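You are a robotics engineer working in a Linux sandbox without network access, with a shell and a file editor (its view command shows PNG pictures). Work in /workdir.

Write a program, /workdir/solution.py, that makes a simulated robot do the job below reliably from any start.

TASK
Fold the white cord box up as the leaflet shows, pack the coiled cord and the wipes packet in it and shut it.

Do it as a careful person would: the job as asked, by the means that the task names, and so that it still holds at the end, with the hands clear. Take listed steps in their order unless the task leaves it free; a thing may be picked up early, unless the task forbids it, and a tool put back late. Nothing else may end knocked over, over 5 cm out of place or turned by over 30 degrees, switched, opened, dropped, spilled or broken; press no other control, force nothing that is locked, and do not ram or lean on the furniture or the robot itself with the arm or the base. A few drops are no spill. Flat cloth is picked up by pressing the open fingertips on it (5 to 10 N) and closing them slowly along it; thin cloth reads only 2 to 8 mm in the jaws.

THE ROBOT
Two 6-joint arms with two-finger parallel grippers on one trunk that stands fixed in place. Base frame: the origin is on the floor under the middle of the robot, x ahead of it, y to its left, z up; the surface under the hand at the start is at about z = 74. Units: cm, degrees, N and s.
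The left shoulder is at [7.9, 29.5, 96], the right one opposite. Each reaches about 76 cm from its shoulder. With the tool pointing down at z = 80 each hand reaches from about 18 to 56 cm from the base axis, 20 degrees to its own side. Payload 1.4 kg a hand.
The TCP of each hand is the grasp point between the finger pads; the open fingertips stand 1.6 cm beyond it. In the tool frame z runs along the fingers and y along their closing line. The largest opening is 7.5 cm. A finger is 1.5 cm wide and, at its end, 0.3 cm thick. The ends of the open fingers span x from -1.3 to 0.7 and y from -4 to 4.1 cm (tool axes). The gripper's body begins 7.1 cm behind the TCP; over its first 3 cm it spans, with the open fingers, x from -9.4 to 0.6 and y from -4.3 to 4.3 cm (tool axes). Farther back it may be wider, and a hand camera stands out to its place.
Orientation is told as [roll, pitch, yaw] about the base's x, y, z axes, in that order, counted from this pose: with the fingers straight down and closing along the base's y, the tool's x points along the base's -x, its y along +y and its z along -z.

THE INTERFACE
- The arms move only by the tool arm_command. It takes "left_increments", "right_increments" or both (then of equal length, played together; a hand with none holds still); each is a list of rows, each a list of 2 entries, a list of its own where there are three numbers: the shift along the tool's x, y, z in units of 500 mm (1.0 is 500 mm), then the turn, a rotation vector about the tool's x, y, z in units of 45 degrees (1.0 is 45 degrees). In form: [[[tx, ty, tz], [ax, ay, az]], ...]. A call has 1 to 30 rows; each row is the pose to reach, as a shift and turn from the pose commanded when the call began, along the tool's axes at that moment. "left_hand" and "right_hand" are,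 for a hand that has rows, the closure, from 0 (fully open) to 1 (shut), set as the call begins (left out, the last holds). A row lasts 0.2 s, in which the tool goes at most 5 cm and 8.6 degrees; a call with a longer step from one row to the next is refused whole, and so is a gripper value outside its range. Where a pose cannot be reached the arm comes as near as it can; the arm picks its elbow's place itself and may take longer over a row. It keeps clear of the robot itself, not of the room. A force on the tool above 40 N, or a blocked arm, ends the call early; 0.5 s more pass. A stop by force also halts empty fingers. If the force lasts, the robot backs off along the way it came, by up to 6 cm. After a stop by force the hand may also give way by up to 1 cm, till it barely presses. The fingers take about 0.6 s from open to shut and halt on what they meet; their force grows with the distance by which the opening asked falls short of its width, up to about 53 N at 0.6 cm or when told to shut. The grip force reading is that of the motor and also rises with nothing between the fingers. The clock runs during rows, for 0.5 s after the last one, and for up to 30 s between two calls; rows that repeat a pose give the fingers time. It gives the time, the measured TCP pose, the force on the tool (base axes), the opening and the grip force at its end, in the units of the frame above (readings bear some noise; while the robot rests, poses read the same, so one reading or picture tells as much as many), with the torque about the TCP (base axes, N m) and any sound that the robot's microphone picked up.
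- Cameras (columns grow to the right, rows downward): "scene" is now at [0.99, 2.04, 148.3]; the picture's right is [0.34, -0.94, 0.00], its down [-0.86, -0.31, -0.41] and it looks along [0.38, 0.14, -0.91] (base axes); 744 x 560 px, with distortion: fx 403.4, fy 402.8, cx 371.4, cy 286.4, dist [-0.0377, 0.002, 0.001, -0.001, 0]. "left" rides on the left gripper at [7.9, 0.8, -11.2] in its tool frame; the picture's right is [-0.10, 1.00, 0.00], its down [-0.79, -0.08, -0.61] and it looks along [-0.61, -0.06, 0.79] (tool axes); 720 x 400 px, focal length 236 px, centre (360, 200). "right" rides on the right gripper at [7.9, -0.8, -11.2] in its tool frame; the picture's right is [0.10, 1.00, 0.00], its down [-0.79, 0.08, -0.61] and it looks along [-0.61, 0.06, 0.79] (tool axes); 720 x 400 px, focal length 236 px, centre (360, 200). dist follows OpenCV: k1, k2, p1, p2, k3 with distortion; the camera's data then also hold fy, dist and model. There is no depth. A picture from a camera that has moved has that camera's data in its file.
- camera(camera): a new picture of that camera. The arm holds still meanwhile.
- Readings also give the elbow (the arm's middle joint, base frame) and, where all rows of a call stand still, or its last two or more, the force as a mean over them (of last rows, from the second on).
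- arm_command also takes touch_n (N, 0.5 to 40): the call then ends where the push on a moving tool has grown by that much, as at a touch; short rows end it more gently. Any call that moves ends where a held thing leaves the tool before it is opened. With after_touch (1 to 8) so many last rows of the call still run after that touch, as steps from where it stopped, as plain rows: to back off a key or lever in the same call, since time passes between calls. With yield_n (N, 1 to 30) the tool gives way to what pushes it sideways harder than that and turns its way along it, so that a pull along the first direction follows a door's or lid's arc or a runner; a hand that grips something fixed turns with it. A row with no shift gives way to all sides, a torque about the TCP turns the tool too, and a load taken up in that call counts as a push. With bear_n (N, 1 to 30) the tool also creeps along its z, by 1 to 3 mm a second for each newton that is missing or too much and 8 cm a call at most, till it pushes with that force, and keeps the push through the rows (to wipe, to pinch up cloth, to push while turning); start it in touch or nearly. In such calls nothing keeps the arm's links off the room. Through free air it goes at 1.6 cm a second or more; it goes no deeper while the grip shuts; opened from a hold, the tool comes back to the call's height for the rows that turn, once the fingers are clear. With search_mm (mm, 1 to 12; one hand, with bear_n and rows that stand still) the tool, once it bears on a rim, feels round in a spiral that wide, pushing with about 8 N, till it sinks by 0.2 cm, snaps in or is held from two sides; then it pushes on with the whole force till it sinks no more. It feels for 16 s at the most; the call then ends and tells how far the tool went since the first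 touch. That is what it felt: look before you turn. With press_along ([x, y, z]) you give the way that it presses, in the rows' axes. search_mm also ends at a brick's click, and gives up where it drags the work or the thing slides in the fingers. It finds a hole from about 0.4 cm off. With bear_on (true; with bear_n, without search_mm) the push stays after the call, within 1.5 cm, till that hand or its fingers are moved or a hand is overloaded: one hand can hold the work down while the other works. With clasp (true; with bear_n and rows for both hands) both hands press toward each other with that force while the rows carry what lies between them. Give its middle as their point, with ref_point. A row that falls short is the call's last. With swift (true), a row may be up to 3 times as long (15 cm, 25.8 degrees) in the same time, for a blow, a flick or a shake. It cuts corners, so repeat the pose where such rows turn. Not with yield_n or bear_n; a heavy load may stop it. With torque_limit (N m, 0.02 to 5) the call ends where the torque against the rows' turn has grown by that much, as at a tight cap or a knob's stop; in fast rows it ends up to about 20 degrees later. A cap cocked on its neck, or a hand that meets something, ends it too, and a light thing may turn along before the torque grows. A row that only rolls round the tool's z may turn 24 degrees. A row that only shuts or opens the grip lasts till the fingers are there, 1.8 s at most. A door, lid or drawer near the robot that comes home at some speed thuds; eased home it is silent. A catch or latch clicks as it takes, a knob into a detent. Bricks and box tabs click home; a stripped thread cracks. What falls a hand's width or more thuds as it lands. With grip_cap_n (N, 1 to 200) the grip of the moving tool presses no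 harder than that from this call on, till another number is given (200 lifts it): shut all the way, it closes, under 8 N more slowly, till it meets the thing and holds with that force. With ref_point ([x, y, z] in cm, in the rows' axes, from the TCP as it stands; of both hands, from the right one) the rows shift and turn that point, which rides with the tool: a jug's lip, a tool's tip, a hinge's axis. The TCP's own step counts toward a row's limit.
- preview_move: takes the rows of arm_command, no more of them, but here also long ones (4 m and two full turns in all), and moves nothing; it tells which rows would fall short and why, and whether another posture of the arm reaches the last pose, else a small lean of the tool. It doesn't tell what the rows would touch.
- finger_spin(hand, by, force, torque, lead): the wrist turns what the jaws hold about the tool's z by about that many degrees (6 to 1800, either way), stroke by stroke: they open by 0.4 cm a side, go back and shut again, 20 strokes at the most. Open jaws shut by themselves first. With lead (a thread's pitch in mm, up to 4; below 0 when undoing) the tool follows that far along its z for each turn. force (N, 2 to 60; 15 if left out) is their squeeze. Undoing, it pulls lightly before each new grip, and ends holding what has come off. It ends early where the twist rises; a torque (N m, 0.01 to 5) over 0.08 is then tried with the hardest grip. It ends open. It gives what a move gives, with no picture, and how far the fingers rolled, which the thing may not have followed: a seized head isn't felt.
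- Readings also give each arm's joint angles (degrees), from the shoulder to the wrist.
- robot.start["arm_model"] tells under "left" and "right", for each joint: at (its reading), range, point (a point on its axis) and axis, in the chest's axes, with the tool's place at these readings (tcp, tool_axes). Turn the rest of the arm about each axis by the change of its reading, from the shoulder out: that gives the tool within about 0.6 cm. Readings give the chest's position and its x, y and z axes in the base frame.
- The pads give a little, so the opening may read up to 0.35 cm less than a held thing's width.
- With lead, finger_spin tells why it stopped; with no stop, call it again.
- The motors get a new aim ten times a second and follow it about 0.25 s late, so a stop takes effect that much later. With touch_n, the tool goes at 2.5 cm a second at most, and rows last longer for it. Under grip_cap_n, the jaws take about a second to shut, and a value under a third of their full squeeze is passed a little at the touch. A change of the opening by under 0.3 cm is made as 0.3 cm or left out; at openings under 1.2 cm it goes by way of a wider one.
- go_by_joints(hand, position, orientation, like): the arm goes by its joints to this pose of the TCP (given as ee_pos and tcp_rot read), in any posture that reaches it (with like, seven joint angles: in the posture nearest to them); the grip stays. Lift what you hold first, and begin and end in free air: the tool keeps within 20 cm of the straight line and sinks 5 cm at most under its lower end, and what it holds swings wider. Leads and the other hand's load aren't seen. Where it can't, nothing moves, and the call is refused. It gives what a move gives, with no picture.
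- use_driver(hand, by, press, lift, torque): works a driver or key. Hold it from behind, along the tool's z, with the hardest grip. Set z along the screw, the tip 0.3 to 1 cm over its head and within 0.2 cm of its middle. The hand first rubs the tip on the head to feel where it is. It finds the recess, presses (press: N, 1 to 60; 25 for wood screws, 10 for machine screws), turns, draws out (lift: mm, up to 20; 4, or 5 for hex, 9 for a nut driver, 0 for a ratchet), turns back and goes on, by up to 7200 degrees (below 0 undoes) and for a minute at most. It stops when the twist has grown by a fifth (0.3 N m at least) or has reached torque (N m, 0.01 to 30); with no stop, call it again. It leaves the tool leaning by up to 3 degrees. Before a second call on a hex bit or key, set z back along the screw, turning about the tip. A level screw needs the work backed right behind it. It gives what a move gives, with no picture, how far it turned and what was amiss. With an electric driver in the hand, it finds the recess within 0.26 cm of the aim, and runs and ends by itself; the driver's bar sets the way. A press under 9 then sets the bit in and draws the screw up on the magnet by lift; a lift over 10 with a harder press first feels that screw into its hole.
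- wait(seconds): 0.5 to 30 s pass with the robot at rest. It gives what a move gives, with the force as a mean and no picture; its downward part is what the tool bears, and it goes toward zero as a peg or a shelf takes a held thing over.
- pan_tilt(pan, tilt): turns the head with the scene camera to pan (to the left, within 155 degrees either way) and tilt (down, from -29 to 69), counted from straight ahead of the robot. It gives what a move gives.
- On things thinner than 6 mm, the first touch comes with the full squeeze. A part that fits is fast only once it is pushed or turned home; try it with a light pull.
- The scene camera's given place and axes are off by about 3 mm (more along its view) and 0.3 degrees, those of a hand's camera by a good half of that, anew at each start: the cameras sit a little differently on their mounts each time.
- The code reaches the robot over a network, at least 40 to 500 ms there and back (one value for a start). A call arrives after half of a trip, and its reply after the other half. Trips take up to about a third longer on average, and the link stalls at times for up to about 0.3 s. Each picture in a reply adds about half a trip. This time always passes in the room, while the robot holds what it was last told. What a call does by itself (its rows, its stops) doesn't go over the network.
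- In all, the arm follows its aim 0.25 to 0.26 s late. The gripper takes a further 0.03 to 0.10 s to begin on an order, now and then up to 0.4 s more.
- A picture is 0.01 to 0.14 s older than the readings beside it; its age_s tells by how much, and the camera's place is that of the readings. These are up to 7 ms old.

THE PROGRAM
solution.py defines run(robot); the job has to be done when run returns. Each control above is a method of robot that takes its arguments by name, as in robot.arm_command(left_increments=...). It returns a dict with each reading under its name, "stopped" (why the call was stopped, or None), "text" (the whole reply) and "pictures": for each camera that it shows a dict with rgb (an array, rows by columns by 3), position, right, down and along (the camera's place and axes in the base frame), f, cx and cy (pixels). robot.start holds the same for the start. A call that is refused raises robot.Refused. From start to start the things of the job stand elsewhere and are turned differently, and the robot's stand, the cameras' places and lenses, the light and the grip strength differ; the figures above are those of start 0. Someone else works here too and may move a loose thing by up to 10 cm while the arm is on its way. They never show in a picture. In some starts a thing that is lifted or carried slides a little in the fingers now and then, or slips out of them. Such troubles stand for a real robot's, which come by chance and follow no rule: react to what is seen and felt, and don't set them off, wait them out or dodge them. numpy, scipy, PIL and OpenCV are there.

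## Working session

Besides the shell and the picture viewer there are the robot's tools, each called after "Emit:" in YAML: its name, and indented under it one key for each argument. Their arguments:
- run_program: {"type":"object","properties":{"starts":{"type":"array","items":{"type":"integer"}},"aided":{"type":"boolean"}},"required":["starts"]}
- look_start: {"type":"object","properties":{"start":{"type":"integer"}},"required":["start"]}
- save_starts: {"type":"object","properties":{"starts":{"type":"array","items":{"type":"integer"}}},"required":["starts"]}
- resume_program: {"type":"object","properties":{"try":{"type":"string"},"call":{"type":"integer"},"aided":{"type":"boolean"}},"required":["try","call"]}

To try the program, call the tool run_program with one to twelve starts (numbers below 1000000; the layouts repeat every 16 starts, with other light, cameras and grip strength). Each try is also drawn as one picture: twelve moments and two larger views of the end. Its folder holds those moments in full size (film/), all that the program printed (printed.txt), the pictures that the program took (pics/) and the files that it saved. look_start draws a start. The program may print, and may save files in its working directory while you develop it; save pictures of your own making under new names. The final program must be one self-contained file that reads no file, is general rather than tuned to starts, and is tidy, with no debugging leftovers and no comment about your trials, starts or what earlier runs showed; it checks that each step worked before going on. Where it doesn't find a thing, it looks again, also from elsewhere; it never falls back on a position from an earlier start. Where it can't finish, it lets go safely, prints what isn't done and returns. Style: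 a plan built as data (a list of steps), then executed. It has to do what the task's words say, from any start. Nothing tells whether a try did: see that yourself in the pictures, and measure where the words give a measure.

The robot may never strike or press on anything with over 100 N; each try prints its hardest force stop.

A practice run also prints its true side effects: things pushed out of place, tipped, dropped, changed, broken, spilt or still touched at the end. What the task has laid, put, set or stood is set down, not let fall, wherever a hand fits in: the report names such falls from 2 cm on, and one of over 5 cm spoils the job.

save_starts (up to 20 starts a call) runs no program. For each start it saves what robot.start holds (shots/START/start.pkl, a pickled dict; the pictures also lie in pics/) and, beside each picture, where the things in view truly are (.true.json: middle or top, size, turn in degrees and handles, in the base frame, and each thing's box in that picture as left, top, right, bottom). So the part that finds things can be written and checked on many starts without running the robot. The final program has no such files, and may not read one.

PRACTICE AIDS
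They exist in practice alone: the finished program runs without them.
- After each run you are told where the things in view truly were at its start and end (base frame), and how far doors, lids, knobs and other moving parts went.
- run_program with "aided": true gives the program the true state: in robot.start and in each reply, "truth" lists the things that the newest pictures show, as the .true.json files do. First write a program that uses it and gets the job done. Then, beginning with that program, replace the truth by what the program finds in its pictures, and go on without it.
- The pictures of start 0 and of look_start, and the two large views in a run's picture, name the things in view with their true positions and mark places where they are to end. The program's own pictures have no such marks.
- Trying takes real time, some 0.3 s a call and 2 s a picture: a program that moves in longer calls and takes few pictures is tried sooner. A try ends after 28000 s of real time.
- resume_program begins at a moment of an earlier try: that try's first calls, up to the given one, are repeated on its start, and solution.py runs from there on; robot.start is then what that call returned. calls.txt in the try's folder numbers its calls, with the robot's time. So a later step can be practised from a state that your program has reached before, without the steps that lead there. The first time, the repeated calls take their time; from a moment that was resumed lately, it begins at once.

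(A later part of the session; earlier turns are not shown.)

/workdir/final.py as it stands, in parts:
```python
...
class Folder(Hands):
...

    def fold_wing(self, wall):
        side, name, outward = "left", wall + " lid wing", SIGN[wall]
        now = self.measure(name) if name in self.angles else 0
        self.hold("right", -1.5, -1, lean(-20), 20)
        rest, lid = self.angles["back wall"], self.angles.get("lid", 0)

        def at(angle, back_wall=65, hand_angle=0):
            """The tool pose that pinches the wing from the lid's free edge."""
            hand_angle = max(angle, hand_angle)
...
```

```bash
cd /workdir; for s in 16 17 18 20 21 22 23 25 27 28 31 46; do echo "--- $s"; grep -n "^##" runs/073_start$s/log.txt | cut -c1-330; done
```

```text
--- 16
450:## Could not fold the lid's right wing: a move was cut short: left hand out of reach, approached as far as the arm can: row 26 (row 26: the arm would meet the other arm; short by 0.1 cm and 3.0 degrees).
458:##   at call 458 Ls89 Lf90 Rf90 F90 T81 I98 D16 | 37.2 -8.0 74.1 y98.3 t0
473:## Could not fold the lid's right wing: a move was cut short: left hand out of reach, approached as far as the arm can: row 17 (row 17: the arm would meet the other arm; short by 0.1 cm and 3.0 degrees).
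481:##   at call 478 Ls89 Lf90 Rf90 F90 T81 I98 D16 | 37.1 -8.0 74.1 y98.2 t0
499:## Could not fold the lid's right wing: a move was cut short: left hand out of reach, approached as far as the arm can: row 16 (row 16: the arm would meet the other arm; short by 0.3 cm and 6.0 degrees).
507:##   at call 501 Ls89 Lf90 Rf90 F90 T81 I98 D16 | 37.1 -8.0 74.1 y98.7 t0
528:## Could not fold the lid's right wing: a move was cut short: left hand out of reach, approached as far as the arm can: row 3 (row 3: the arm would meet the other arm; short by 0.2 cm and 5.0 degrees).
536:##   at call 527 Ls89 Lf90 Rf90 F90 T81 I98 D15 | 37.0 -7.9 74.1 y99.4 t0
537:## calls 527 Ls89 Lf90 Rf90 F90 T81 I98 D15 | 37.0 -7.9 74.1 y99.4 t0 C(37.7 41.6 74.8 y-102 t0) W(51.3 -22.5 74.8 y1 t0) [(394, 'click, click')]
--- 17
488:## Could not fold the lid's left wing: a move was cut short: left hand out of reach, approached as far as the arm can: row 1 (row 1: the arm would meet the robot's body; short by 0.5 cm and 1.0 degrees).
496:##   at call 492 Ls89 Lf90 Rf90 F90 T81 I98 D-2 Rw89 P-5 | 37.7 -6.7 74.1 y98.9 t0
611:## Could not pack the wipes: the wipes did not end in the box.
614:##   at call 603 Lb91 Rb90 B39 Lw92 Rw89 P53 | 33.7 4.5 74.1 y90.0 t0
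632:## Could not pack the wipes: the box is not to be seen.
644:##   at call 638 Ls90 Lb91 Rb90 B39 Lw92 Rw89 P53 | 33.6 4.7 74.1 y92.3 t0
652:## Could not pack the wipes: the wipes no longer lie there.
657:##   at call 650 Lb91 Rb90 B39 Lw92 Rw89 P53 | 33.6 4.7 74.1 y92.8 t0
658:## calls 650 Lb91 Rb90 B39 Lw92 Rw89 P53 | 33.6 4.7 74.1 y92.8 t0 C(36.2 5.0 75.1 y-14 t0) W(27.4 4.0 75.1 y92 t0) [(397, 'click, click')]
--- 18
92:## Could not gauge the left hand in steep poses: a move was cut short: stopped in row 13 (left hand): the arm was blocked (hand on something outside); the commanded pose is now the measured one.
98:##   at call 104  | 28.5 -1.9 74.2 y33.1 t0
109:## Could not gauge the left hand in steep poses: a move was cut short: stopped in row 12 (left hand): the arm was blocked (hand on something outside); the commanded pose is now the measured one.
115:##   at call 116  | 28.1 -1.9 74.2 y32.4 t0
125:## Could not gauge the left hand in steep poses: a move was cut short: stopped in row 13 (left hand): the arm was blocked (hand on something outside); the commanded pose is now the measured one.
131:##   at call 127  | 27.7 -2.1 74.2 y32.4 t0
141:## Could not gauge the left hand in steep poses: a move was cut short: stopped in row 12 (left hand): the arm was blocked (hand on something outside); the commanded pose is now the measured one.
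147:##   at call 138  | 27.2 -2.1 74.1 y32.1 t0
148:## calls 138  | 27.2 -2.1 74.1 y32.1 t0 C(46.5 40.5 74.8 y-104 t0) W(52.4 -22.8 74.8 y-179 t0) None
--- 20
256:## Could not fold in the left front ear: a move was cut short: stopped in row 3 (left hand): the force on the tool passed its limit at 40 N (the readings are from after the stop); the commanded pose is now the measured one.
263:##   at call 267 Lf4 | 33.2 -1.8 74.1 y0.0 t0
448:## Could not raise the back wall and the lid: the back wall rests at 2 degrees.
451:##   at call 445 Ls89 Lf90 F89 T82 I97 D22 | 37.6 -8.1 74.1 y98.2 t0
478:## Could not raise the back wall and the lid: the back wall rests at 3 degrees.
481:##   at call 472 Ls89 Lf90 F89 T83 I96 | 37.6 -8.2 74.1 y98.7 t0
507:## Could not raise the back wall and the lid: the back wall rests at 4 degrees.
510:##   at call 498 Ls89 Lf90 Rf90 F89 T83 I96 | 37.2 -8.4 74.1 y99.4 t0
511:## calls 498 Ls89 Lf90 Rf90 F89 T83 I96 | 37.2 -8.4 74.1 y99.4 t0 C(46.9 39.8 74.8 y74 t0) W(52.4 -22.7 74.8 y180 t0) [(400, 'click, click')]
--- 21
465:## Could not fold the lid's left wing: a move was cut short: left hand out of reach, approached as far as the arm can: row 2 (row 2: the arm would meet the robot's body; short by 1.0 cm and 0.0 degrees).
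473:##   at call 472 Lf90 F90 T80 I98 D-2 P-4 | 37.5 -6.7 74.1 y98.3 t0
488:## Could not fold the lid's left wing: a move was cut short: left hand out of reach, approached as far as the arm can: row 2 (row 2: the arm would meet the robot's body; short by 1.1 cm and 0.0 degrees).
496:##   at call 492 Lf90 F90 T80 I98 D-2 P-4 | 37.5 -6.7 74.1 y98.3 t0
683:## The box is folded, packed and shut.
684:## calls 671 B88 D95 Lw90 | 33.3 3.7 74.1 y90.0 t0 C(36.1 3.8 75.1 y-14 t0) W(28.3 3.5 75.1 y90 t0) [(385, 'click, click')]
--- 22
455:## Could not fold the lid's left wing: a move was cut short: left hand out of reach, approached as far as the arm can: row 1 (row 1: the arm would meet the robot's body; short by 0.6 cm and 1.0 degrees).
463:##   at call 461 Ls89 Lf90 Rf90 F89 T82 I97 D-2 Rw90 P-5 | 38.4 -7.1 74.1 y97.7 t0
475:## Could not fold the lid's left wing: a move was cut short: left hand out of reach, approached as far as the arm can: row 1 (row 1: the arm would meet the robot's body; short by 0.5 cm and 1.0 degrees).
483:##   at call 478 Ls89 Lf90 Rf90 F89 T82 I97 D-2 Rw90 P-5 | 38.4 -7.1 74.1 y97.7 t0
613:## Could not shut the lid: a move was cut short: stopped in row 9 (left hand): the arm was blocked; the commanded pose is now the measured one.
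620:## Could not let go: a move was cut short: stopped in row 2 (left hand): the arm was blocked; the commanded pose is now the measured one.
622:## Could not let go: the left arm cannot reach [34.5 35.8 95.7].
624:## Could not let go: the left arm cannot reach [34.6 35.5 94.9].
626:## Could not let go: the left arm cannot reach [34.6 35.5 94.9].
628:##   at call 606 Ls89 Rs89 Rf90 Lb90 Rb88 F89 T83 I96 Lw90 Rw89 P52 | 38.4 7.5 74.1 y89.7 t0
642:## Could not shut the lid: a move was cut short: stopped in row 3 (left hand): the arm was blocked; the commanded pose is now the measured one.
644:## Could not let go: the left arm cannot reach [34.8 35.1 93.4].
646:## Could not let go: the left arm cannot reach [34.8 35.2 93.9].
648:## Could not let go: the left arm cannot reach [34.8 35.2 93.9].
650:## Could not let go: the left arm cannot reach [34.7 35.2 93.9].
652:##   at call 621 Ls89 Rs89 Rf90 Lb90 Rb88 F89 T83 I96 B38 Lw90 P52 | 38.4 7.5 74.1 y89.8 t0
653:## calls 621 Ls89 Rs89 Rf90 Lb90 Rb88 F89 T83 I96 B38 Lw90 P52 | 38.4 7.5 74.1 y89.8 t0 C(41.0 7.4 75.1 y159 t0) W(33.3 6.7 75.1 y89 t0) [(368, 'click, click')]
--- 23
469:## Could not fold the lid's left wing: a move was cut short: left hand out of reach, approached as far as the arm can: row 1 (row 1: the arm would meet the robot's body; short by 0.5 cm and 1.0 degrees).
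477:##   at call 475 Ls89 Lf90 F89 T82 I97 Rw89 P-3 | 37.3 -6.8 74.1 y98.7 t0
490:## Could not fold the lid's left wing: a move was cut short: left hand out of reach, approached as far as the arm can: row 1 (row 1: the arm would meet the robot's body; short by 0.3 cm and 0.0 degrees).
498:##   at call 493 Ls89 Lf90 F89 T82 I97 Rw89 P-3 | 37.3 -6.8 74.1 y98.7 t0
506:## Could not fold the lid's left wing: the left arm cannot follow the fold.
511:##   at call 502 Ls89 Lf90 Rf90 F89 T82 I97 Rw89 P-3 | 37.3 -6.8 74.1 y98.7 t0
519:## Could not fold the lid's left wing: the left arm cannot follow the fold.
524:##   at call 511 Lf90 Rf90 F89 T82 I97 Rw89 P-3 | 37.3 -6.8 74.1 y98.3 t0
525:## calls 511 Lf90 Rf90 F89 T82 I97 Rw89 P-3 | 37.3 -6.8 74.1 y98.3 t0 C(46.7 41.3 74.8 y-99 t0) W(54.2 -18.4 74.8 y180 t0) [(386, 'click, click')]
--- 25
447:## Could not fold the lid's left wing: the left arm cannot follow the fold.
452:##   at call 449 Lf90 Rf90 F89 T81 I98 D-2 P-4 | 36.4 -7.3 74.1 y99.2 t0
460:## Could not fold the lid's left wing: the left arm cannot follow the fold.
465:##   at call 458 Lf90 F89 T81 I98 D-2 P-4 | 36.4 -7.3 74.1 y99.2 t0
473:## Could not fold the lid's left wing: the left arm cannot follow the fold.
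478:##   at call 467 Lf90 Rf90 F89 T81 I98 D-2 P-4 | 36.4 -7.3 74.1 y99.2 t0
486:## Could not fold the lid's left wing: the left arm cannot follow the fold.
491:##   at call 476 Lf90 F89 T81 I98 D-2 P-4 | 36.4 -7.3 74.1 y99.2 t0
492:## calls 476 Lf90 F89 T81 I98 D-2 P-4 | 36.4 -7.3 74.1 y99.2 t0 C(45.9 39.9 74.8 y-112 t0) W(51.2 -14.8 74.8 y0 t0) [(364, 'click, click')]
--- 27
456:## Could not fold the lid's left wing: a move was cut short: left hand out of reach, approached as far as the arm can: row 2 (row 2: the arm would meet the robot's body; short by 0.8 cm and 0.0 degrees).
464:##   at call 462 Ls89 Lf90 Rf90 F90 T81 I98 D4 Rw89 P-3 | 37.3 -7.6 74.1 y97.7 t0
477:## Could not fold the lid's left wing: a move was cut short: left hand out of reach, approached as far as the arm can: row 2 (row 2: the arm would meet the robot's body; short by 0.9 cm and 0.0 degrees).
485:##   at call 480 Ls89 Lf90 Rf90 F90 T81 I98 D4 Rw89 P-3 | 37.3 -7.6 74.1 y97.7 t0
493:## Could not fold the lid's left wing: the left arm cannot follow the fold.
498:##   at call 489 Ls89 Lf90 Rf90 F90 T81 I98 D4 Rw89 P-3 | 37.3 -7.6 74.1 y97.7 t0
506:## Could not fold the lid's left wing: the left arm cannot follow the fold.
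511:##   at call 498 Ls89 Lf90 Rf90 F90 T81 I98 D4 Rw89 P-3 | 37.3 -7.6 74.1 y97.7 t0
512:## calls 498 Ls89 Lf90 Rf90 F90 T81 I98 D4 Rw89 P-3 | 37.3 -7.6 74.1 y97.7 t0 C(46.8 40.7 74.8 y73 t0) W(53.0 -22.1 74.8 y-180 t0) [(371, 'click, click')]
--- 28
460:## Could not fold the lid's left wing: it found no way there; nothing moved.
468:##   at call 466 Ls89 Lf90 F89 T82 I97 Rw89 | 37.6 -7.8 74.1 y97.7 t0
486:## Could not fold the lid's left wing: a move was cut short: left hand out of reach, approached as far as the arm can: row 1 (row 1: the arm would meet the robot's body; short by 0.5 cm and 1.0 degrees).
494:##   at call 489 Ls89 Lf90 Rf90 F89 T82 I97 | 37.6 -7.8 74.1 y97.7 t0
502:## Could not fold the lid's left wing: the left arm cannot follow the fold.
507:##   at call 498 Ls89 Lf90 Rf90 F89 T82 I97 | 37.6 -7.8 74.1 y97.7 t0
515:## Could not fold the lid's left wing: the left arm cannot follow the fold.
520:##   at call 507 Ls89 Lf90 Rf90 F89 T82 I97 | 37.6 -7.8 74.1 y97.7 t0
521:## calls 507 Ls89 Lf90 Rf90 F89 T82 I97 | 37.6 -7.8 74.1 y97.7 t0 C(47.0 40.6 74.8 y77 t0) W(52.5 -18.7 74.8 y-1 t0) [(375, 'click, click')]
--- 31
435:## Could not fold the lid's left wing: a move was cut short: left hand out of reach, approached as far as the arm can: row 1 (row 1: the arm would meet the robot's body; short by 0.5 cm and 0.0 degrees).
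443:##   at call 442 Ls89 Lf90 Rf90 F89 T82 I97 D-2 Rw88 P-3 | 37.4 -6.2 74.1 y98.9 t0
451:## Could not fold the lid's left wing: the left arm cannot follow the fold.
456:##   at call 451 Ls89 Lf90 Rf90 F89 T82 I97 D-2 Rw88 P-3 | 37.4 -6.2 74.1 y98.9 t0
464:## Could not fold the lid's left wing: the left arm cannot follow the fold.
469:##   at call 460 Ls89 Lf90 Rf90 F89 T82 I97 D-2 Rw88 P-3 | 37.4 -6.2 74.1 y98.9 t0
477:## Could not fold the lid's left wing: the left arm cannot follow the fold.
482:##   at call 469 Ls89 Lf90 Rf90 F89 T82 I97 D-2 Rw87 P-3 | 37.4 -6.2 74.1 y98.9 t0
483:## calls 469 Ls89 Lf90 Rf90 F89 T82 I97 D-2 Rw87 P-3 | 37.4 -6.2 74.1 y98.9 t0 C(46.4 41.0 74.8 y-104 t0) W(52.8 -21.5 74.8 y0 t0) [(356, 'click, click')]
--- 46
473:## Could not fold the lid's left wing: a move was cut short: left hand out of reach, approached as far as the arm can: row 1 (row 1: the arm would meet the robot's body; short by 0.8 cm and 1.0 degrees).
481:##   at call 477 Lf90 Rf90 F89 T83 I96 D-2 P-4 | 37.9 -6.9 74.1 y98.3 t0
658:## The box is folded, packed and shut.
659:## calls 646 Ls89 Rs89 T83 B87 D93 Lw90 C(36.5 4.6 75.1 y-13 t0) W(28.8 3.9 75.1 y-89 t0) [(384, 'click, click')]
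```

```bash
cd /workdir; for s in 21 46 17; do echo "--- $s"; awk '/==== step 13/,/==== step 15/' runs/073_start$s/log.txt | sed 's/ t0//g; s/ C(.*//; s/fold_wing/fw/; s/Ls89 //; s/Lf90 //; s/Rf90 //; s/F[0-9]* T8. I9. //g' | cut -c1-170 | grep -v "hold\|approach" | head -64; done
```

```text
--- 21
==== step 13 fold the lid's right wing call 428 t 1425
429 LOC 38.1 -6.9 y98.4 Rs88 Lf86 Rf82 Lb89 Rb87 B47 D1 || | 37.7 -6.9 74.1 y97.4
431 LOC 38.1 -6.9 y98.4 Rs88 Lf85 Rf82 Lb89 Rb87 B46 D2 || Ls89 Rs89 Lb90 Rb89 B46 | 37.7 -6.9 74.1 y98.0
434 LOC 38.1 -6.9 y98.3 Rs88 Lf89 Rf82 Lb89 Rb87 B46 D2 || Ls89 Rs89 Lb90 Rb89 B46 | 37.7 -6.9 74.1 y98.0
435 fw:1216  l(10.5 19.6 14.2) e(0.1 0.3 -0.3) p(0 0 0) w6.53 | Rs89 Lb90 Rb89 B46 | 37.7 -6.9 74.1 y98.0
436 fw:1218  l(10.3 17.5 12.2) e(-0.1 0.1 0.0) p(0 0 0) w6.53 | Rs89 Lb90 Rb89 B46 | 37.7 -6.9 74.1 y98.0
437 fw:1218  l(10.2 16.0 10.8) e(-0.2 0.1 0.0) p(0 0 0) w6.53 | Rs89 Lb90 Rb89 B46 | 37.7 -6.9 74.1 y98.0
438 fw:1218  l(10.2 14.6 9.3) e(-0.2 -0.0 0.1) p(0 0 0) w6.53 | Rs89 Lb90 Rb89 B46 | 37.7 -6.9 74.1 y98.0
439 fw:1220  l(10.4 14.6 9.2) e(-0.0 -0.1 -0.0) p(0 0 0) w0.22 | Rs89 Lb90 Rb89 B46 D2 | 37.7 -6.9 74.1 y98.0
440 fw:1221  l(10.4 14.6 9.2) e(-0.0 -0.1 -0.0) p(0 0 0) w0.19 | Rs89 Lb90 Rb89 B46 D2 | 37.7 -6.9 74.1 y98.0
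441 fw:1224  l(7.0 9.1 12.3) e(0.3 -0.2 -0.0) p(0 0 0) w0.22 | Lb90 Rb89 B65 D4 Rw115 | 37.7 -6.9 74.1 y98.0
442 fw:1224  l(6.9 9.1 12.3) e(0.1 -0.2 0.0) p(0 0 0) w0.22 | Lb90 Rb89 B65 D4 Rw119 | 37.6 -6.9 74.1 y98.3
443 fw:1226  l(5.7 11.2 11.8) e(0.0 0.9 -0.0) p(0 0 0) w0.24 | Lb90 Rb89 B59 D5 Rw146 P-15 | 37.5 -6.8 74.3 y99.1 t1
445 fw:1229  l(7.8 14.0 10.1) e(-0.1 1.2 -0.8) p(0 0 0) w0.22 | Lb90 Rb89 B45 D-5 Rw89 P-4 | 37.5 -6.7 74.1 y98.3
446 fw:1230  l(8.1 13.2 10.6) e(0.2 0.4 -0.3) p(0 0 0) w3.00 | Lb90 Rb89 B45 D-2 Rw88 P-4 | 37.5 -6.7 74.1 y98.3
447 fw:1231>withdraw>retreat:946  l(8.4 18.1 16.9) e(0.5 -0.1 0.1) p(0 0 0) w3.00 | Rs89 Lb90 Rb89 B45 Rw88 P-4 | 37.5 -6.7 74.1 y98.0
448 aside:971>rise>retreat:946  l(8.2 18.2 19.1) e(0.3 -0.0 0.1) p(0 0 0) w3.00 | Rs89 Lb90 Rb89 B45 Rw88 P-4 | 37.5 -6.7 74.1 y98.0
449 rise:951>retreat>ease:939  r(-1.8 -1.3 0.2) e(-0.3 -0.3 -0.1) p(0 0 0) w0.00 | Rs89 Lb90 Rb89 B45 Rw88 P-4 | 37.5 -6.7 74.1 y98.0
450 aside:971>rise>retreat:946  r(-1.3 -1.4 7.9) e(0.2 -0.4 -0.1) p(0 0 0) w0.00 | Rs89 Lb90 Rb89 B45 Rw88 P-4 | 37.5 -6.7 74.1 y98.0
451 fw:1233>confirm>aside:973  l(-1.7 42.7 24.1) e(0.2 -0.0 -0.2) p(0 0 0) w3.00 r(-12.1 26.7 24.4) e(-0.1 0.1 0.1) p(0 0 0) w0.00 | D-2 P-4 | 37.5 -6.7 74.1 y98.3
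452 LOC 38.0 -6.7 y98.3 Rs88 Lf89 Rf81 Lb89 Rb88 B46 D-3 Rw88 || P-4 | 37.5 -6.7 74.1 y98.3
==== end 13 True P-4 | 37.5 -6.7 74.1 y98.3
==== step 14 fold the lid's left wing call 452 t 1527
453 LOC 38.0 -6.7 y98.3 Rs89 Lf89 Rf81 Lb89 Rb88 F89 T79 I97 B46 D-4 Rw88 || P-4 | 37.5 -6.7 74.1 y98.3
455 LOC 38.0 -6.7 y98.4 Ls88 Rs89 Lf89 Rf81 Lb89 Rb89 F89 T79 I97 B46 D-3 Rw88 || Rs89 Lb90 Rb89 B45 D-2 Rw88 | 37.5 -6.7 74.1 y98.0
458 LOC 38.0 -6.7 y98.4 Ls88 Rs89 Lf89 Rf81 Lb90 Rb89 F95 T79 I97 B46 D-4 Rw88 || Rs89 Lb90 Rb89 B45 D-2 | 37.5 -6.7 74.1 y98.0
459 fw:1216  l(-10.4 20.4 13.8) e(0.0 0.1 0.3) p(0 0 0) w6.50 | Rs89 Lb90 Rb89 B45 P-4 | 37.5 -6.7 74.1 y98.0
460 fw:1218  l(-10.9 18.6 10.9) e(-0.5 0.5 -0.6) p(0 0 0) w6.50 | Rs89 Lb90 Rb89 B45 P-4 | 37.5 -6.7 74.1 y98.0
461 fw:1219  l(-10.2 17.9 11.8) e(0.2 -0.1 0.4) p(0 0 0) w6.50 | Rs89 Lb90 Rb89 B45 P-4 | 37.5 -6.7 74.1 y98.0
462 fw:1219  l(-10.4 18.3 11.1) e(0.0 0.2 -0.3) p(0 0 0) w6.50 | Rs89 Lb90 Rb89 B45 P-4 | 37.5 -6.7 74.1 y98.0
463 fw:1219  l(-10.3 18.1 11.7) e(0.1 -0.0 0.3) p(0 0 0) w6.50 | Rs89 Lb90 Rb89 B45 P-4 | 37.5 -6.7 74.1 y98.0
464 fw:1219  l(-10.4 18.2 11.2) e(-0.0 0.1 -0.2) p(0 0 0) w6.50 | Rs89 Lb90 Rb89 B45 P-4 | 37.5 -6.7 74.1 y98.0
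465 fw:1218  l(-10.7 17.6 10.2) e(-0.3 1.0 0.1) p(0 0 0) w6.50 | Rs89 Lb90 Rb89 B45 P-4 | 37.5 -6.7 74.1 y98.0
467 let_go:1571  l(-10.6 17.6 10.2) e(-0.0 0.0 0.0) p(0 0 0) w7.49 | Rs89 Lb90 Rb89 B45 P-4 | 37.5 -6.7 74.1 y98.0
468 let_go:1572>withdraw>retreat:946  l(-9.6 19.6 13.5) e(1.0 -0.5 1.0) p(0 0 0) w7.49 | Rs89 Lb90 Rb89 B45 P-4 | 37.5 -6.7 74.1 y98.0
469 let_go:1572>withdraw>retreat:946  r(-1.2 1.6 6.5) e(0.4 -0.0 -0.1) p(0 0 0) w0.00 | Rs89 Lb90 Rb89 B45 P-4 | 37.5 -6.7 74.1 y98.0
470 aside:971>rise>retreat:946  l(-10.2 19.9 19.6) e(0.4 -0.2 0.6) p(0 0 0) w7.49 | Rs89 Lb90 Rb89 B45 P-4 | 37.5 -6.7 74.1 y98.0
471 aside:971>rise>retreat:946  r(-1.5 1.7 7.7) e(0.2 0.1 -0.3) p(0 0 0) w0.00 | Rs89 Lb90 Rb89 B45 P-4 | 37.5 -6.7 74.1 y98.0
472 let_go:1573>aside:973  l(-1.4 42.4 24.1) e(0.4 0.1 -0.3) p(0 0 0) w7.49 r(-12.1 27.3 24.3) e(-0.1 0.5 -0.1) p(0 0 0) w0.00 | D-2 P-4 | 37.5 -6.7 74.1 y98.3
==== end 14 False D-2 P-4 | 37.5 -6.7 74.1 y98.3
##   at call 472 D-2 P-4 | 37.5 -6.7 74.1 y98.3
==== step 14 fold the lid's left wing call 472 t 1580
473 LOC 38.0 -6.6 y98.3 Ls88 Rs89 Lf89 Rf80 Lb89 Rb89 F89 T79 I97 B46 D-3 Rw88 || P-4 | 37.5 -6.7 74.1 y98.3
475 LOC 38.0 -6.6 y98.4 Ls88 Rs89 Lf89 Rf80 Lb89 Rb89 F89 T78 I97 B46 D-3 Rw88 || Rs89 Lb90 Rb89 B45 D-2 Rw88 | 37.5 -6.7 74.1 y98.0
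478 LOC 38.0 -6.7 y98.4 Ls88 Rs89 Lf89 Rf80 Lb89 Rb89 F95 T79 I97 B46 D-3 Rw88 || Rs89 Lb90 Rb89 B45 D-2 | 37.5 -6.7 74.1 y98.2
479 fw:1216  l(-10.3 20.3 13.7) e(0.1 0.0 0.2) p(0 0 0) w6.50 | Rs89 Lb90 Rb89 B45 P-4 | 37.5 -6.7 74.1 y98.2
480 fw:1218  l(-11.0 18.4 10.8) e(-0.6 0.3 -0.6) p(0 0 0) w6.50 | Rs89 Lb90 Rb89 B45 P-4 | 37.5 -6.7 74.1 y98.2
481 fw:1219  l(-10.1 18.0 11.8) e(0.3 -0.1 0.4) p(0 0 0) w6.50 | Rs89 Lb90 Rb89 B45 P-4 | 37.5 -6.7 74.1 y98.2
482 fw:1219  l(-10.5 18.3 11.1) e(-0.1 0.2 -0.3) p(0 0 0) w6.50 | Rs89 Lb90 Rb89 B45 P-4 | 37.5 -6.7 74.1 y98.2
483 fw:1219  l(-10.3 18.0 11.8) e(0.1 -0.1 0.3) p(0 0 0) w6.50 | Rs89 Lb90 Rb89 B45 P-4 | 37.5 -6.7 74.1 y98.2
484 fw:1219  l(-10.4 18.2 11.2) e(-0.0 0.1 -0.2) p(0 0 0) w6.50 | Rs89 Lb90 Rb89 B45 P-4 | 37.5 -6.7 74.1 y98.2
485 fw:1218  l(-10.7 17.7 10.3) e(-0.3 1.0 0.2) p(0 0 0) w6.50 | Rs89 Lb90 Rb89 B45 P-4 | 37.5 -6.7 74.1 y98.2
487 let_go:1571  l(-10.6 17.6 10.3) e(0.0 0.0 -0.0) p(0 0 0) w7.49 | Rs89 Lb90 Rb89 B45 P-4 | 37.5 -6.7 74.1 y98.2
488 let_go:1572>withdraw>retreat:946  l(-9.5 19.6 13.7) e(1.0 -0.6 1.0) p(0 0 0) w7.49 | Rs89 Lb90 Rb89 B45 P-4 | 37.5 -6.7 74.1 y98.2
489 let_go:1572>withdraw>retreat:946  r(-1.5 1.6 6.5) e(0.2 0.0 -0.1) p(0 0 0) w0.00 | Rs89 Lb90 Rb89 B45 P-4 | 37.5 -6.7 74.1 y98.2
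490 aside:971>rise>retreat:946  l(-10.1 19.9 19.6) e(0.4 -0.3 0.6) p(0 0 0) w7.49 | Rs89 Lb90 Rb89 B45 P-4 | 37.5 -6.7 74.1 y98.2
491 aside:971>rise>retreat:946  r(-1.5 1.6 7.8) e(0.2 0.0 -0.2) p(0 0 0) w0.00 | Rs89 Lb90 Rb89 B45 P-4 | 37.5 -6.7 74.1 y98.2
492 let_go:1573>aside:973  l(-1.5 42.5 24.0) e(0.3 0.1 -0.4) p(0 0 0) w7.49 r(-12.1 27.0 24.7) e(-0.0 0.1 0.3) p(0 0 0) w0.00 | D-2 P-4 | 37.5 -6.7 74.1 y98.3
==== end 14 False D-2 P-4 | 37.5 -6.7 74.1 y98.3
##   at call 492 D-2 P-4 | 37.5 -6.7 74.1 y98.3
==== step 14 fold the lid's left wing call 492 t 1624
493 LOC 38.0 -6.6 y98.2 Rs88 Lf89 Rf80 Lb89 Rb89 F89 T78 I98 B46 D-3 Rw88 || P-4 | 37.5 -6.7 74.1 y98.3
495 LOC 38.0 -6.6 y98.4 Ls88 Rs89 Lf89 Rf81 Lb89 Rb89 F89 T78 I98 B46 D-4 Rw88 || Rs89 Lb90 Rb89 B45 D-2 Rw88 | 37.5 -6.7 74.1 y98.2
498 LOC 38.0 -6.6 y98.4 Ls88 Rs89 Lf89 Rf81 Lb89 Rb89 F92 T78 I98 B46 D-3 Rw88 || Rs89 Lb90 Rb89 B45 D-2 | 37.5 -6.7 74.1 y98.2
--- 46
==== step 13 fold the lid's right wing call 428 t 1455
429 LOC 37.9 -7.3 y98.0 Rs88 Lf86 Rf84 Lb90 Rb78 B46 D2 || | 38.1 -7.0 74.1 y98.3
431 LOC 37.9 -7.3 y98.0 Rs88 Lf85 Rf84 Lb90 Rb78 F90 T79 I97 B46 D2 || Ls89 Rs89 Lb91 Rb89 B46 | 38.1 -7.0 74.1 y98.2
434 LOC 37.8 -7.3 y98.0 Ls90 Rs88 Lf89 Rf84 Lb90 Rb78 B46 D1 || Rs89 Lb91 Rb89 B46 | 38.1 -7.0 74.1 y98.2
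435 fw:1216  l(10.5 19.8 14.1) e(0.1 0.4 -0.2) p(0 0 0) w6.48 | Rs89 Lb91 Rb89 B46 | 38.1 -7.0 74.1 y98.2
436 fw:1218  l(10.3 17.4 12.1) e(-0.1 -0.0 -0.0) p(0 0 0) w6.48 | Rs89 Lb91 Rb89 B46 | 38.1 -7.0 74.1 y98.2
437 fw:1218  l(10.1 16.2 10.6) e(-0.3 0.1 -0.1) p(0 0 0) w6.48 | Rs89 Lb91 Rb89 B46 | 38.1 -7.0 74.1 y98.2
438 fw:1219  l(10.7 16.0 10.6) e(0.3 -0.1 -0.1) p(0 0 0) w6.48 | Rs89 Lb91 Rb89 B46 | 38.1 -7.0 74.1 y98.2
439 fw:1219  l(10.2 16.1 10.3) e(-0.2 0.1 -0.3) p(0 0 0) w6.48 | Rs89 Lb91 Rb89 B46 | 38.1 -7.0 74.1 y98.2
440 fw:1219  l(10.2 16.1 10.5) e(-0.2 0.1 -0.1) p(0 0 0) w6.48 | Rs89 Lb91 Rb89 B46 | 38.1 -7.0 74.1 y98.2
441 fw:1218  l(10.0 14.8 9.1) e(-0.4 0.1 -0.1) p(0 0 0) w6.48 | Rs89 Lb91 Rb89 B46 | 38.1 -7.0 74.1 y98.2
442 fw:1219  l(10.4 14.7 9.1) e(-0.0 -0.0 -0.1) p(0 0 0) w6.48 | Rs89 Lb91 Rb89 B46 | 38.1 -7.0 74.1 y98.2
443 fw:1220  l(10.6 14.6 9.1) e(0.2 -0.1 -0.1) p(0 0 0) w0.20 | Rs89 Lb91 Rb89 B47 | 38.1 -7.0 74.1 y98.2
444 fw:1221  l(10.6 14.6 9.1) e(0.2 -0.1 -0.1) p(0 0 0) w0.20 | Rs89 Lb91 Rb89 B47 | 38.1 -7.0 74.1 y98.2
445 fw:1224  l(6.9 8.9 12.3) e(0.2 -0.4 -0.0) p(0 0 0) w0.20 | Lb91 Rb89 B63 D5 Rw115 | 38.1 -7.0 74.1 y98.2
446 fw:1224  l(6.7 9.0 12.3) e(-0.0 -0.4 -0.0) p(0 0 0) w0.24 | Lb91 Rb89 B63 D6 Rw120 | 38.0 -7.0 74.1 y98.3
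447 fw:1226  l(5.6 10.9 11.6) e(-0.2 0.5 -0.2) p(0 0 0) w0.24 | Lb91 Rb89 B59 D5 Rw149 P-16 | 38.0 -6.9 74.2 y99.1
449 fw:1229  l(7.8 14.0 10.0) e(-0.2 1.1 -0.8) p(0 0 0) w0.20 | Lb91 Rb89 B44 D-4 Rw90 P-4 | 37.9 -6.9 74.1 y98.3
450 fw:1230  l(8.0 13.4 10.4) e(0.0 0.5 -0.4) p(0 0 0) w3.00 | Lb91 Rb89 B44 D-2 Rw89 P-4 | 37.9 -6.9 74.1 y98.3
451 fw:1231>withdraw>retreat:946  l(8.4 18.3 16.6) e(0.5 0.0 -0.1) p(0 0 0) w3.00 | Rs89 Lb91 Rb89 B44 Rw89 P-4 | 37.9 -6.9 74.1 y98.2
452 aside:971>rise>retreat:946  l(8.2 18.3 19.0) e(0.3 0.0 0.0) p(0 0 0) w3.00 | Rs89 Lb91 Rb89 B44 Rw89 P-4 | 37.9 -6.9 74.1 y98.2
453 rise:951>retreat>ease:939  r(-2.0 -1.2 0.4) e(-0.5 -0.3 0.1) p(0 0 0) w0.00 | Rs89 Lb91 Rb89 B44 Rw89 P-4 | 37.9 -6.9 74.1 y98.2
454 aside:971>rise>retreat:946  r(-1.2 -1.5 7.9) e(0.3 -0.5 -0.1) p(0 0 0) w0.00 | Rs89 Lb91 Rb89 B44 Rw89 P-4 | 37.9 -6.9 74.1 y98.2
455 fw:1233>confirm>aside:973  l(-1.7 42.9 24.0) e(0.2 -0.1 -0.3) p(0 0 0) w3.00 r(-11.7 26.3 24.6) e(-0.1 -0.0 0.3) p(0 0 0) w0.00 | D-2 P-4 | 37.9 -6.9 74.1 y98.3
456 LOC 37.7 -7.1 y98.2 Rs88 Lf89 Rf81 Lb90 Rb78 B45 D-4 Rw88 || P-4 | 37.9 -6.9 74.1 y98.3
==== end 13 True P-4 | 37.9 -6.9 74.1 y98.3
==== step 14 fold the lid's left wing call 456 t 1572
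457 LOC 37.7 -7.1 y98.3 Rs88 Lf89 Rf81 Lb90 Rb78 B45 D-4 Rw89 || P-4 | 37.9 -6.9 74.1 y98.3
459 LOC 37.8 -7.1 y98.5 Rs89 Lf89 Rf81 Lb90 Rb78 B45 D-5 Rw89 || Ls89 Rs89 Lb91 Rb89 B44 D-2 Rw89 | 37.9 -6.9 74.1 y98.2
462 LOC 37.7 -7.1 y98.4 Rs88 Lf89 Rf81 Lb90 Rb78 B45 D-4 Rw89 || Ls89 Rs89 Lb91 Rb89 B44 D-2 | 37.9 -6.9 74.1 y98.2
463 fw:1216  l(-10.4 20.7 13.3) e(-0.0 0.1 0.3) p(0 0 0) w6.48 | Rs89 Lb91 Rb89 B44 P-4 | 37.9 -6.9 74.1 y98.2
464 fw:1218  l(-11.0 18.8 10.3) e(-0.6 0.5 -0.8) p(0 0 0) w6.48 | Rs89 Lb91 Rb89 B44 P-4 | 37.9 -6.9 74.1 y98.2
465 fw:1219  l(-10.1 18.3 11.5) e(0.3 -0.1 0.4) p(0 0 0) w6.48 | Rs89 Lb91 Rb89 B44 P-4 | 37.9 -6.9 74.1 y98.2
466 fw:1219  l(-10.6 18.5 10.9) e(-0.2 0.1 -0.2) p(0 0 0) w6.48 | Rs89 Lb91 Rb89 B44 P-4 | 37.9 -6.9 74.1 y98.2
467 fw:1219  l(-10.3 18.4 11.3) e(0.1 0.0 0.2) p(0 0 0) w6.48 | Rs89 Lb91 Rb89 B44 P-4 | 37.9 -6.9 74.1 y98.2
468 fw:1218  l(-10.9 17.4 9.3) e(-0.5 0.5 -0.5) p(0 0 0) w6.48 | Rs89 Lb91 Rb89 B44 P-4 | 37.9 -6.9 74.1 y98.2
469 fw:1219  l(-10.4 17.0 9.7) e(0.0 0.1 -0.1) p(0 0 0) w6.48 | Rs89 Lb91 Rb89 B44 P-4 | 37.9 -6.9 74.1 y98.2
470 fw:1218  l(-10.4 16.9 9.4) e(-0.0 1.6 0.9) p(0 0 0) w6.48 | Rs89 Lb91 Rb89 B44 P-4 | 37.9 -6.9 74.1 y98.2
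472 let_go:1571  l(-10.2 16.6 9.8) e(0.2 -0.2 0.3) p(0 0 0) w7.48 | Rs89 Lb91 Rb89 B44 P-4 | 37.9 -6.9 74.1 y98.2
473 let_go:1572>withdraw>retreat:946  l(-9.4 18.9 12.8) e(1.0 -0.6 1.0) p(0 0 0) w7.52 | Rs89 Lb91 Rb89 B44 P-4 | 37.9 -6.9 74.1 y98.2
474 let_go:1572>withdraw>retreat:946  r(-1.5 1.2 6.6) e(0.3 -0.2 -0.1) p(0 0 0) w0.00 | Rs89 Lb91 Rb89 B44 P-4 | 37.9 -6.9 74.1 y98.2
475 aside:971>rise>retreat:946  l(-9.9 19.1 19.8) e(0.5 -0.4 0.8) p(0 0 0) w7.52 | Rs89 Lb91 Rb89 B44 P-4 | 37.9 -6.9 74.1 y98.2
476 aside:971>rise>retreat:946  r(-1.7 1.4 7.9) e(0.1 -0.0 -0.1) p(0 0 0) w0.00 | Rs89 Lb91 Rb89 B44 P-4 | 37.9 -6.9 74.1 y98.2
477 let_go:1573>aside:973  l(-1.1 42.9 24.0) e(0.4 0.2 -0.3) p(0 0 0) w7.52 r(-11.8 26.6 24.6) e(-0.1 0.1 0.3) p(0 0 0) w0.00 | D-2 P-4 | 37.9 -6.9 74.1 y98.3
==== end 14 False D-2 P-4 | 37.9 -6.9 74.1 y98.3
##   at call 477 D-2 P-4 | 37.9 -6.9 74.1 y98.3
==== step 14 fold the lid's left wing call 477 t 1622
478 LOC 37.7 -7.1 y98.4 Rs88 Lf89 Rf80 Lb90 Rb78 B45 D-4 Rw89 || P-4 | 37.9 -6.9 74.1 y98.3
480 LOC 37.7 -7.1 y98.5 Rs89 Lf89 Rf80 Lb90 Rb78 B46 D-5 Rw89 || Ls89 Rs89 Lb91 Rb89 B44 D-2 Rw89 | 37.9 -6.9 74.1 y98.2
483 LOC 37.7 -7.1 y98.5 Rs88 Lf89 Rf80 Lb91 Rb78 B46 D-5 Rw89 || Ls89 Rs89 Lb91 Rb89 B44 D-2 | 37.9 -6.9 74.1 y98.2
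484 fw:1216  l(-10.7 20.7 13.1) e(-0.3 0.1 -0.0) p(0 0 0) w6.48 | Rs89 Lb91 Rb89 B44 P-4 | 37.9 -6.9 74.1 y98.2
485 fw:1218  l(-11.0 18.8 10.6) e(-0.6 0.4 -0.6) p(0 0 0) w6.48 | Rs89 Lb91 Rb89 B44 P-4 | 37.9 -6.9 74.1 y98.2
486 fw:1219  l(-10.0 18.1 11.6) e(0.4 -0.3 0.5) p(0 0 0) w6.48 | Rs89 Lb91 Rb89 B44 P-4 | 37.9 -6.9 74.1 y98.2
487 fw:1219  l(-10.3 18.3 11.0) e(0.1 -0.0 -0.1) p(0 0 0) w6.48 | Rs89 Lb91 Rb89 B44 P-4 | 37.9 -6.9 74.1 y98.2
488 fw:1218  l(-11.0 17.4 9.2) e(-0.6 0.6 -0.6) p(0 0 0) w6.48 | Rs89 Lb91 Rb89 B44 P-4 | 37.9 -6.9 74.1 y98.2
489 fw:1219  l(-10.1 16.5 10.3) e(0.3 -0.3 0.4) p(0 0 0) w6.48 | Rs89 Lb91 Rb89 B44 P-4 | 37.9 -6.9 74.1 y98.2
490 fw:1219  l(-10.5 17.0 9.5) e(-0.1 0.1 -0.3) p(0 0 0) w6.48 | Rs89 Lb91 Rb89 B44 P-4 | 37.9 -6.9 74.1 y98.4
491 fw:1219  l(-10.4 16.7 10.1) e(0.0 -0.1 0.3) p(0 0 0) w6.48 | Rs89 Lb91 Rb89 B44 P-4 | 37.9 -6.9 74.1 y98.4
492 fw:1218  l(-10.9 15.8 7.9) e(-0.5 0.5 -0.7) p(0 0 0) w6.48 | Rs89 Lb91 Rb89 B44 D-2 | 37.9 -6.9 74.1 y98.4
493 fw:1219  l(-10.0 15.1 9.0) e(0.4 -0.3 0.4) p(0 0 0) w6.48 | Rs89 Lb91 Rb89 B44 D-2 | 37.9 -6.9 74.1 y98.4
494 fw:1219  l(-10.3 15.3 8.5) e(0.1 -0.1 -0.1) p(0 0 0) w6.48 | Rs89 Lb91 Rb89 B44 D-2 | 37.9 -6.9 74.1 y98.4
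495 fw:1220  l(-9.6 14.4 9.5) e(-0.2 0.4 -0.6) p(0 0 0) w0.24 | Rs89 Lb91 Rb89 B37 D2 Lw55 | 37.9 -6.9 74.1 y98.2
496 fw:1221  l(-9.6 14.4 9.5) e(-0.2 0.4 -0.5) p(0 0 0) w0.24 | Rs89 Lb91 Rb89 B37 D2 Lw55 | 37.9 -6.9 74.1 y98.2
497 fw:1224  l(-6.2 10.1 12.0) e(0.5 -0.1 -0.1) p(0 0 0) w0.20 | Lb91 Rb89 B59 D2 Lw118 P-4 | 37.9 -6.9 74.1 y98.3
--- 17
==== step 13 fold the lid's right wing call 444 t 1532
445 LOC 38.0 -7.0 y98.7 Rs89 Lf88 Rf86 Lb91 Rb89 B47 D0 || Ls89 | 38.0 -6.9 74.1 y98.2
447 LOC 38.0 -7.1 y98.7 Rs89 Lf88 Rf86 Lb90 Rb89 B46 D1 || Ls89 Rs89 Lb91 Rb90 B46 | 38.0 -6.9 74.1 y98.6
450 LOC 37.9 -7.0 y98.8 Rs89 Lf88 Rf86 Lb91 Rb89 B47 D0 || Ls89 Rs89 Lb91 Rb90 B46 | 38.0 -6.9 74.1 y98.6
451 fw:1216  l(10.4 19.8 14.0) e(-0.0 0.3 -0.4) p(0 0 0) w6.47 | Rs89 Lb91 Rb90 B46 | 38.0 -6.9 74.1 y98.6
452 fw:1218  l(10.0 17.5 12.2) e(-0.4 0.1 0.0) p(0 0 0) w6.47 | Rs89 Lb91 Rb90 B46 | 38.0 -6.9 74.1 y98.6
453 fw:1219  l(10.3 17.4 11.9) e(-0.1 0.1 -0.2) p(0 0 0) w6.47 | Rs89 Lb91 Rb90 B46 | 37.9 -6.9 74.1 y98.6
454 fw:1218  l(10.0 16.1 10.6) e(-0.4 0.1 -0.0) p(0 0 0) w6.47 | Rs89 Lb91 Rb90 B46 | 37.9 -6.9 74.1 y98.6
455 fw:1219  l(10.6 16.0 10.5) e(0.2 -0.0 -0.1) p(0 0 0) w6.47 | Rs89 Lb91 Rb90 B46 | 37.9 -6.9 74.1 y98.6
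456 fw:1218  l(10.0 14.8 9.2) e(-0.4 0.1 0.0) p(0 0 0) w6.47 | Rs89 Lb91 Rb90 B46 | 37.9 -6.9 74.1 y98.6
457 fw:1219  l(10.6 14.6 9.3) e(0.2 -0.1 0.1) p(0 0 0) w6.47 | Rs89 Lb91 Rb90 B46 | 37.9 -6.9 74.1 y98.6
458 fw:1220  l(10.6 14.6 9.2) e(0.2 -0.1 -0.0) p(0 0 0) w0.18 | Rs89 Lb91 Rb90 B46 | 37.9 -6.9 74.1 y98.6
459 fw:1221  l(10.6 14.6 9.2) e(0.2 -0.1 -0.0) p(0 0 0) w0.18 | Rs89 Lb91 Rb90 B46 | 37.9 -6.9 74.1 y98.6
460 fw:1224  l(6.9 9.1 12.3) e(0.2 -0.3 -0.0) p(0 0 0) w0.22 | Lb91 Rb90 B62 D5 Rw115 | 37.9 -6.9 74.1 y98.5
461 fw:1224  l(6.7 9.2 12.3) e(-0.0 -0.3 -0.0) p(0 0 0) w0.22 | Lb91 Rb90 B62 D6 Rw119 | 37.9 -6.9 74.1 y98.5
462 fw:1226  l(5.5 11.0 11.7) e(-0.2 0.5 -0.1) p(0 0 0) w0.22 | Lb91 Rb90 B60 D5 Rw151 P-16 | 37.8 -6.8 74.2 y99.8
464 fw:1229  l(7.7 14.0 10.2) e(-0.3 1.2 -0.7) p(0 0 0) w0.18 | Lb91 Rb90 B43 D-2 Rw89 P-6 | 37.8 -6.7 74.1 y98.8
465 fw:1230  l(7.9 13.5 10.4) e(-0.1 0.6 -0.5) p(0 0 0) w3.00 | Lb91 Rb90 B43 D-2 Rw89 P-5 | 37.8 -6.7 74.1 y98.8
466 fw:1231>withdraw>retreat:946  l(8.5 18.4 16.7) e(0.5 0.1 0.0) p(0 0 0) w3.00 | Rs89 Lb91 Rb90 B43 Rw89 P-5 | 37.8 -6.7 74.1 y98.8
467 aside:971>rise>retreat:946  l(8.3 18.4 19.1) e(0.4 0.1 0.1) p(0 0 0) w3.00 | Rs89 Lb91 Rb90 B43 Rw89 P-5 | 37.8 -6.7 74.1 y98.8
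468 rise:951>retreat>ease:939  r(-1.9 -1.2 0.2) e(-0.4 -0.2 -0.1) p(0 0 0) w0.00 | Rs89 Lb91 Rb90 B43 Rw89 P-5 | 37.8 -6.7 74.1 y98.8
469 aside:971>rise>retreat:946  r(-1.3 -1.4 7.9) e(0.1 -0.4 -0.1) p(0 0 0) w0.00 | Rs89 Lb91 Rb90 B43 Rw89 P-5 | 37.8 -6.7 74.1 y98.8
470 fw:1233>confirm>aside:973  l(-1.2 42.6 24.0) e(0.3 -0.1 -0.3) p(0 0 0) w3.00 r(-12.1 26.5 24.6) e(-0.0 0.1 0.3) p(0 0 0) w0.00 | D-2 Rw89 P-5 | 37.8 -6.7 74.1 y98.7
471 LOC 37.8 -6.8 y99.1 Rs89 Lf88 Rf86 Lb91 Rb89 B45 D-6 Rw89 || Ls89 D-2 Rw89 P-5 | 37.8 -6.7 74.1 y98.7
==== end 13 True D-2 Rw89 P-5 | 37.8 -6.7 74.1 y98.7
==== step 14 fold the lid's left wing call 471 t 1659
472 LOC 37.8 -6.8 y99.1 Rs89 Lf88 Rf86 Lb91 Rb89 B45 D-6 Rw89 || Ls89 D-2 Rw89 P-5 | 37.8 -6.7 74.1 y98.7
474 LOC 37.8 -6.8 y99.3 Rs89 Lf88 Rf86 Lb91 Rb90 B46 D-6 Rw89 || Ls89 Rs89 Lb91 Rb90 B43 D-2 Rw89 | 37.8 -6.7 74.1 y98.8
477 LOC 37.8 -6.8 y99.3 Rs89 Lf88 Rf86 Lb91 Rb90 B46 D-7 Rw89 || Ls89 Rs89 Lb91 Rb90 B43 D-2 | 37.8 -6.7 74.1 y98.8
478 fw:1216  l(-10.6 21.0 12.8) e(-0.2 0.2 0.0) p(0 0 0) w6.51 | Rs89 Lb91 Rb90 B43 P-5 | 37.8 -6.7 74.1 y98.9
479 fw:1218  l(-11.1 19.0 10.2) e(-0.7 0.5 -0.7) p(0 0 0) w6.51 | Rs89 Lb91 Rb90 B43 P-5 | 37.7 -6.7 74.1 y98.9
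480 fw:1219  l(-10.1 18.6 11.3) e(0.3 0.0 0.4) p(0 0 0) w6.51 | Rs89 Lb91 Rb90 B43 P-5 | 37.7 -6.7 74.1 y98.8
481 fw:1219  l(-10.5 18.7 10.5) e(-0.1 0.1 -0.4) p(0 0 0) w6.51 | Rs89 Lb91 Rb90 B43 P-5 | 37.7 -6.7 74.1 y98.8
482 fw:1219  l(-10.2 18.4 11.3) e(0.2 -0.1 0.4) p(0 0 0) w6.51 | Rs89 Lb91 Rb90 B43 P-5 | 37.7 -6.7 74.1 y98.8
483 fw:1219  l(-10.6 18.7 10.6) e(-0.2 0.1 -0.3) p(0 0 0) w6.51 | Rs89 Lb91 Rb90 B43 P-5 | 37.7 -6.7 74.1 y98.8
484 fw:1219  l(-10.3 18.4 11.2) e(0.1 -0.1 0.3) p(0 0 0) w6.51 | Rs89 Lb91 Rb90 B43 P-5 | 37.7 -6.7 74.1 y98.8
485 fw:1218  l(-10.9 18.2 10.0) e(-0.5 1.2 0.4) p(0 0 0) w6.51 | Rs89 Lb91 Rb90 B43 P-5 | 37.7 -6.7 74.1 y98.8
487 let_go:1571  l(-10.6 18.1 10.2) e(-0.0 -0.0 0.0) p(0 0 0) w7.47 | Rs89 Lb91 Rb90 B43 P-5 | 37.7 -6.7 74.1 y98.8
488 let_go:1572>withdraw>retreat:946  l(-9.4 20.3 13.4) e(1.2 -0.5 1.0) p(0 0 0) w7.51 | Rs89 Lb91 Rb90 B43 P-5 | 37.7 -6.7 74.1 y99.0
489 let_go:1572>withdraw>retreat:946  r(-1.4 1.4 6.3) e(0.4 -0.1 -0.1) p(0 0 0) w0.00 | Rs89 Lb91 Rb90 B43 P-5 | 37.7 -6.7 74.1 y99.0
490 aside:971>rise>retreat:946  l(-9.9 20.6 19.8) e(0.7 -0.2 0.8) p(0 0 0) w7.51 | Rs89 Lb91 Rb90 B43 P-5 | 37.7 -6.7 74.1 y99.0
491 aside:971>rise>retreat:946  r(-1.6 1.5 7.8) e(0.2 -0.0 -0.2) p(0 0 0) w0.00 | Rs89 Lb91 Rb90 B43 P-5 | 37.7 -6.7 74.1 y99.0
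492 let_go:1573>aside:973  l(-0.4 42.5 24.1) e(0.5 -0.0 -0.2) p(0 0 0) w7.51 r(-12.5 26.7 24.5) e(-0.2 0.2 0.2) p(0 0 0) w0.00 | D-2 Rw89 P-5 | 37.7 -6.7 74.1 y98.9
==== end 14 False D-2 Rw89 P-5 | 37.7 -6.7 74.1 y98.9
##   at call 492 D-2 Rw89 P-5 | 37.7 -6.7 74.1 y98.9
==== step 14 fold the lid's left wing call 492 t 1702
493 LOC 37.7 -6.8 y99.3 Rs89 Lf88 Rf86 Lb91 Rb89 B45 D-6 Rw89 || Ls89 D-2 Rw89 P-5 | 37.7 -6.7 74.1 y98.9
495 LOC 37.8 -6.8 y99.3 Rs89 Lf88 Rf86 Lb91 Rb90 B45 D-5 Rw89 || Ls89 Rs89 Lb91 Rb90 B43 D-2 | 37.7 -6.7 74.1 y99.0
498 LOC 37.8 -6.8 y99.4 Rs90 Lf88 Rf86 Lb91 Rb90 B45 D-6 Rw89 || Ls89 Rs89 Lb91 Rb90 B43 D-2 | 37.7 -6.7 74.1 y99.0
499 fw:1216  l(-10.8 21.1 12.4) e(-0.4 0.2 -0.4) p(0 0 0) w6.51 | Rs89 Lb91 Rb90 B43 P-5 | 37.7 -6.7 74.1 y99.0
500 fw:1218  l(-11.0 19.0 10.3) e(-0.6 0.4 -0.6) p(0 0 0) w6.51 | Rs89 Lb91 Rb90 B43 P-5 | 37.7 -6.7 74.1 y99.0
501 fw:1219  l(-10.2 18.3 11.4) e(0.2 -0.2 0.5) p(0 0 0) w6.51 | Rs89 Lb91 Rb90 B43 P-5 | 37.7 -6.7 74.1 y99.0
502 fw:1219  l(-10.5 18.6 10.6) e(-0.1 0.0 -0.3) p(0 0 0) w6.51 | Rs89 Lb91 Rb90 B43 P-5 | 37.7 -6.7 74.1 y99.0
503 fw:1219  l(-10.3 18.5 11.1) e(0.1 -0.1 0.2) p(0 0 0) w6.51 | Rs89 Lb91 Rb90 B43 P-5 | 37.7 -6.7 74.1 y99.0
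504 fw:1218  l(-11.0 17.4 9.0) e(-0.6 0.4 -0.7) p(0 0 0) w6.51 | Rs89 Lb91 Rb90 B43 P-5 | 37.7 -6.7 74.1 y99.0
505 fw:1219  l(-10.1 16.9 9.9) e(0.3 -0.1 0.3) p(0 0 0) w6.51 | Rs89 Lb91 Rb90 B43 P-5 | 37.7 -6.7 74.1 y99.0
506 fw:1219  l(-10.4 17.0 9.4) e(-0.0 0.0 -0.2) p(0 0 0) w6.51 | Rs89 Lb91 Rb90 B43 P-5 | 37.7 -6.7 74.1 y99.0
507 fw:1218  l(-10.8 16.0 7.8) e(-0.4 0.5 -0.6) p(0 0 0) w6.51 | Rs89 Lb91 Rb90 B43 D-2 | 37.7 -6.7 74.1 y99.0
508 fw:1219  l(-10.0 15.2 8.9) e(0.4 -0.3 0.6) p(0 0 0) w6.51 | Rs89 Lb91 Rb90 B43 D-2 | 37.7 -6.7 74.1 y99.0
509 fw:1219  l(-10.6 15.6 8.2) e(-0.2 0.2 -0.2) p(0 0 0) w6.51 | Rs89 Lb91 Rb90 B43 D-2 | 37.7 -6.7 74.1 y99.0
510 fw:1219  l(-10.6 15.7 8.1) e(-0.2 0.2 -0.2) p(0 0 0) w6.51 | Rs89 Lb91 Rb90 B43 D-2 | 37.7 -6.7 74.1 y99.0
511 fw:1219  l(-10.5 15.6 8.2) e(-0.1 0.1 -0.2) p(0 0 0) w6.51 | Rs89 Lb91 Rb90 B43 D-2 | 37.7 -6.7 74.1 y99.0
512 fw:1220  l(-9.5 14.7 9.5) e(-0.1 0.4 -0.3) p(0 0 0) w0.22 | Rs89 Lb91 Rb90 B38 D-2 Lw56 | 37.7 -6.7 74.1 y98.6
513 fw:1221  l(-9.5 14.6 9.6) e(-0.1 0.4 -0.3) p(0 0 0) w0.22 | Rs89 Lb91 Rb90 B39 D-2 Lw56 | 37.7 -6.7 74.1 y98.6
```

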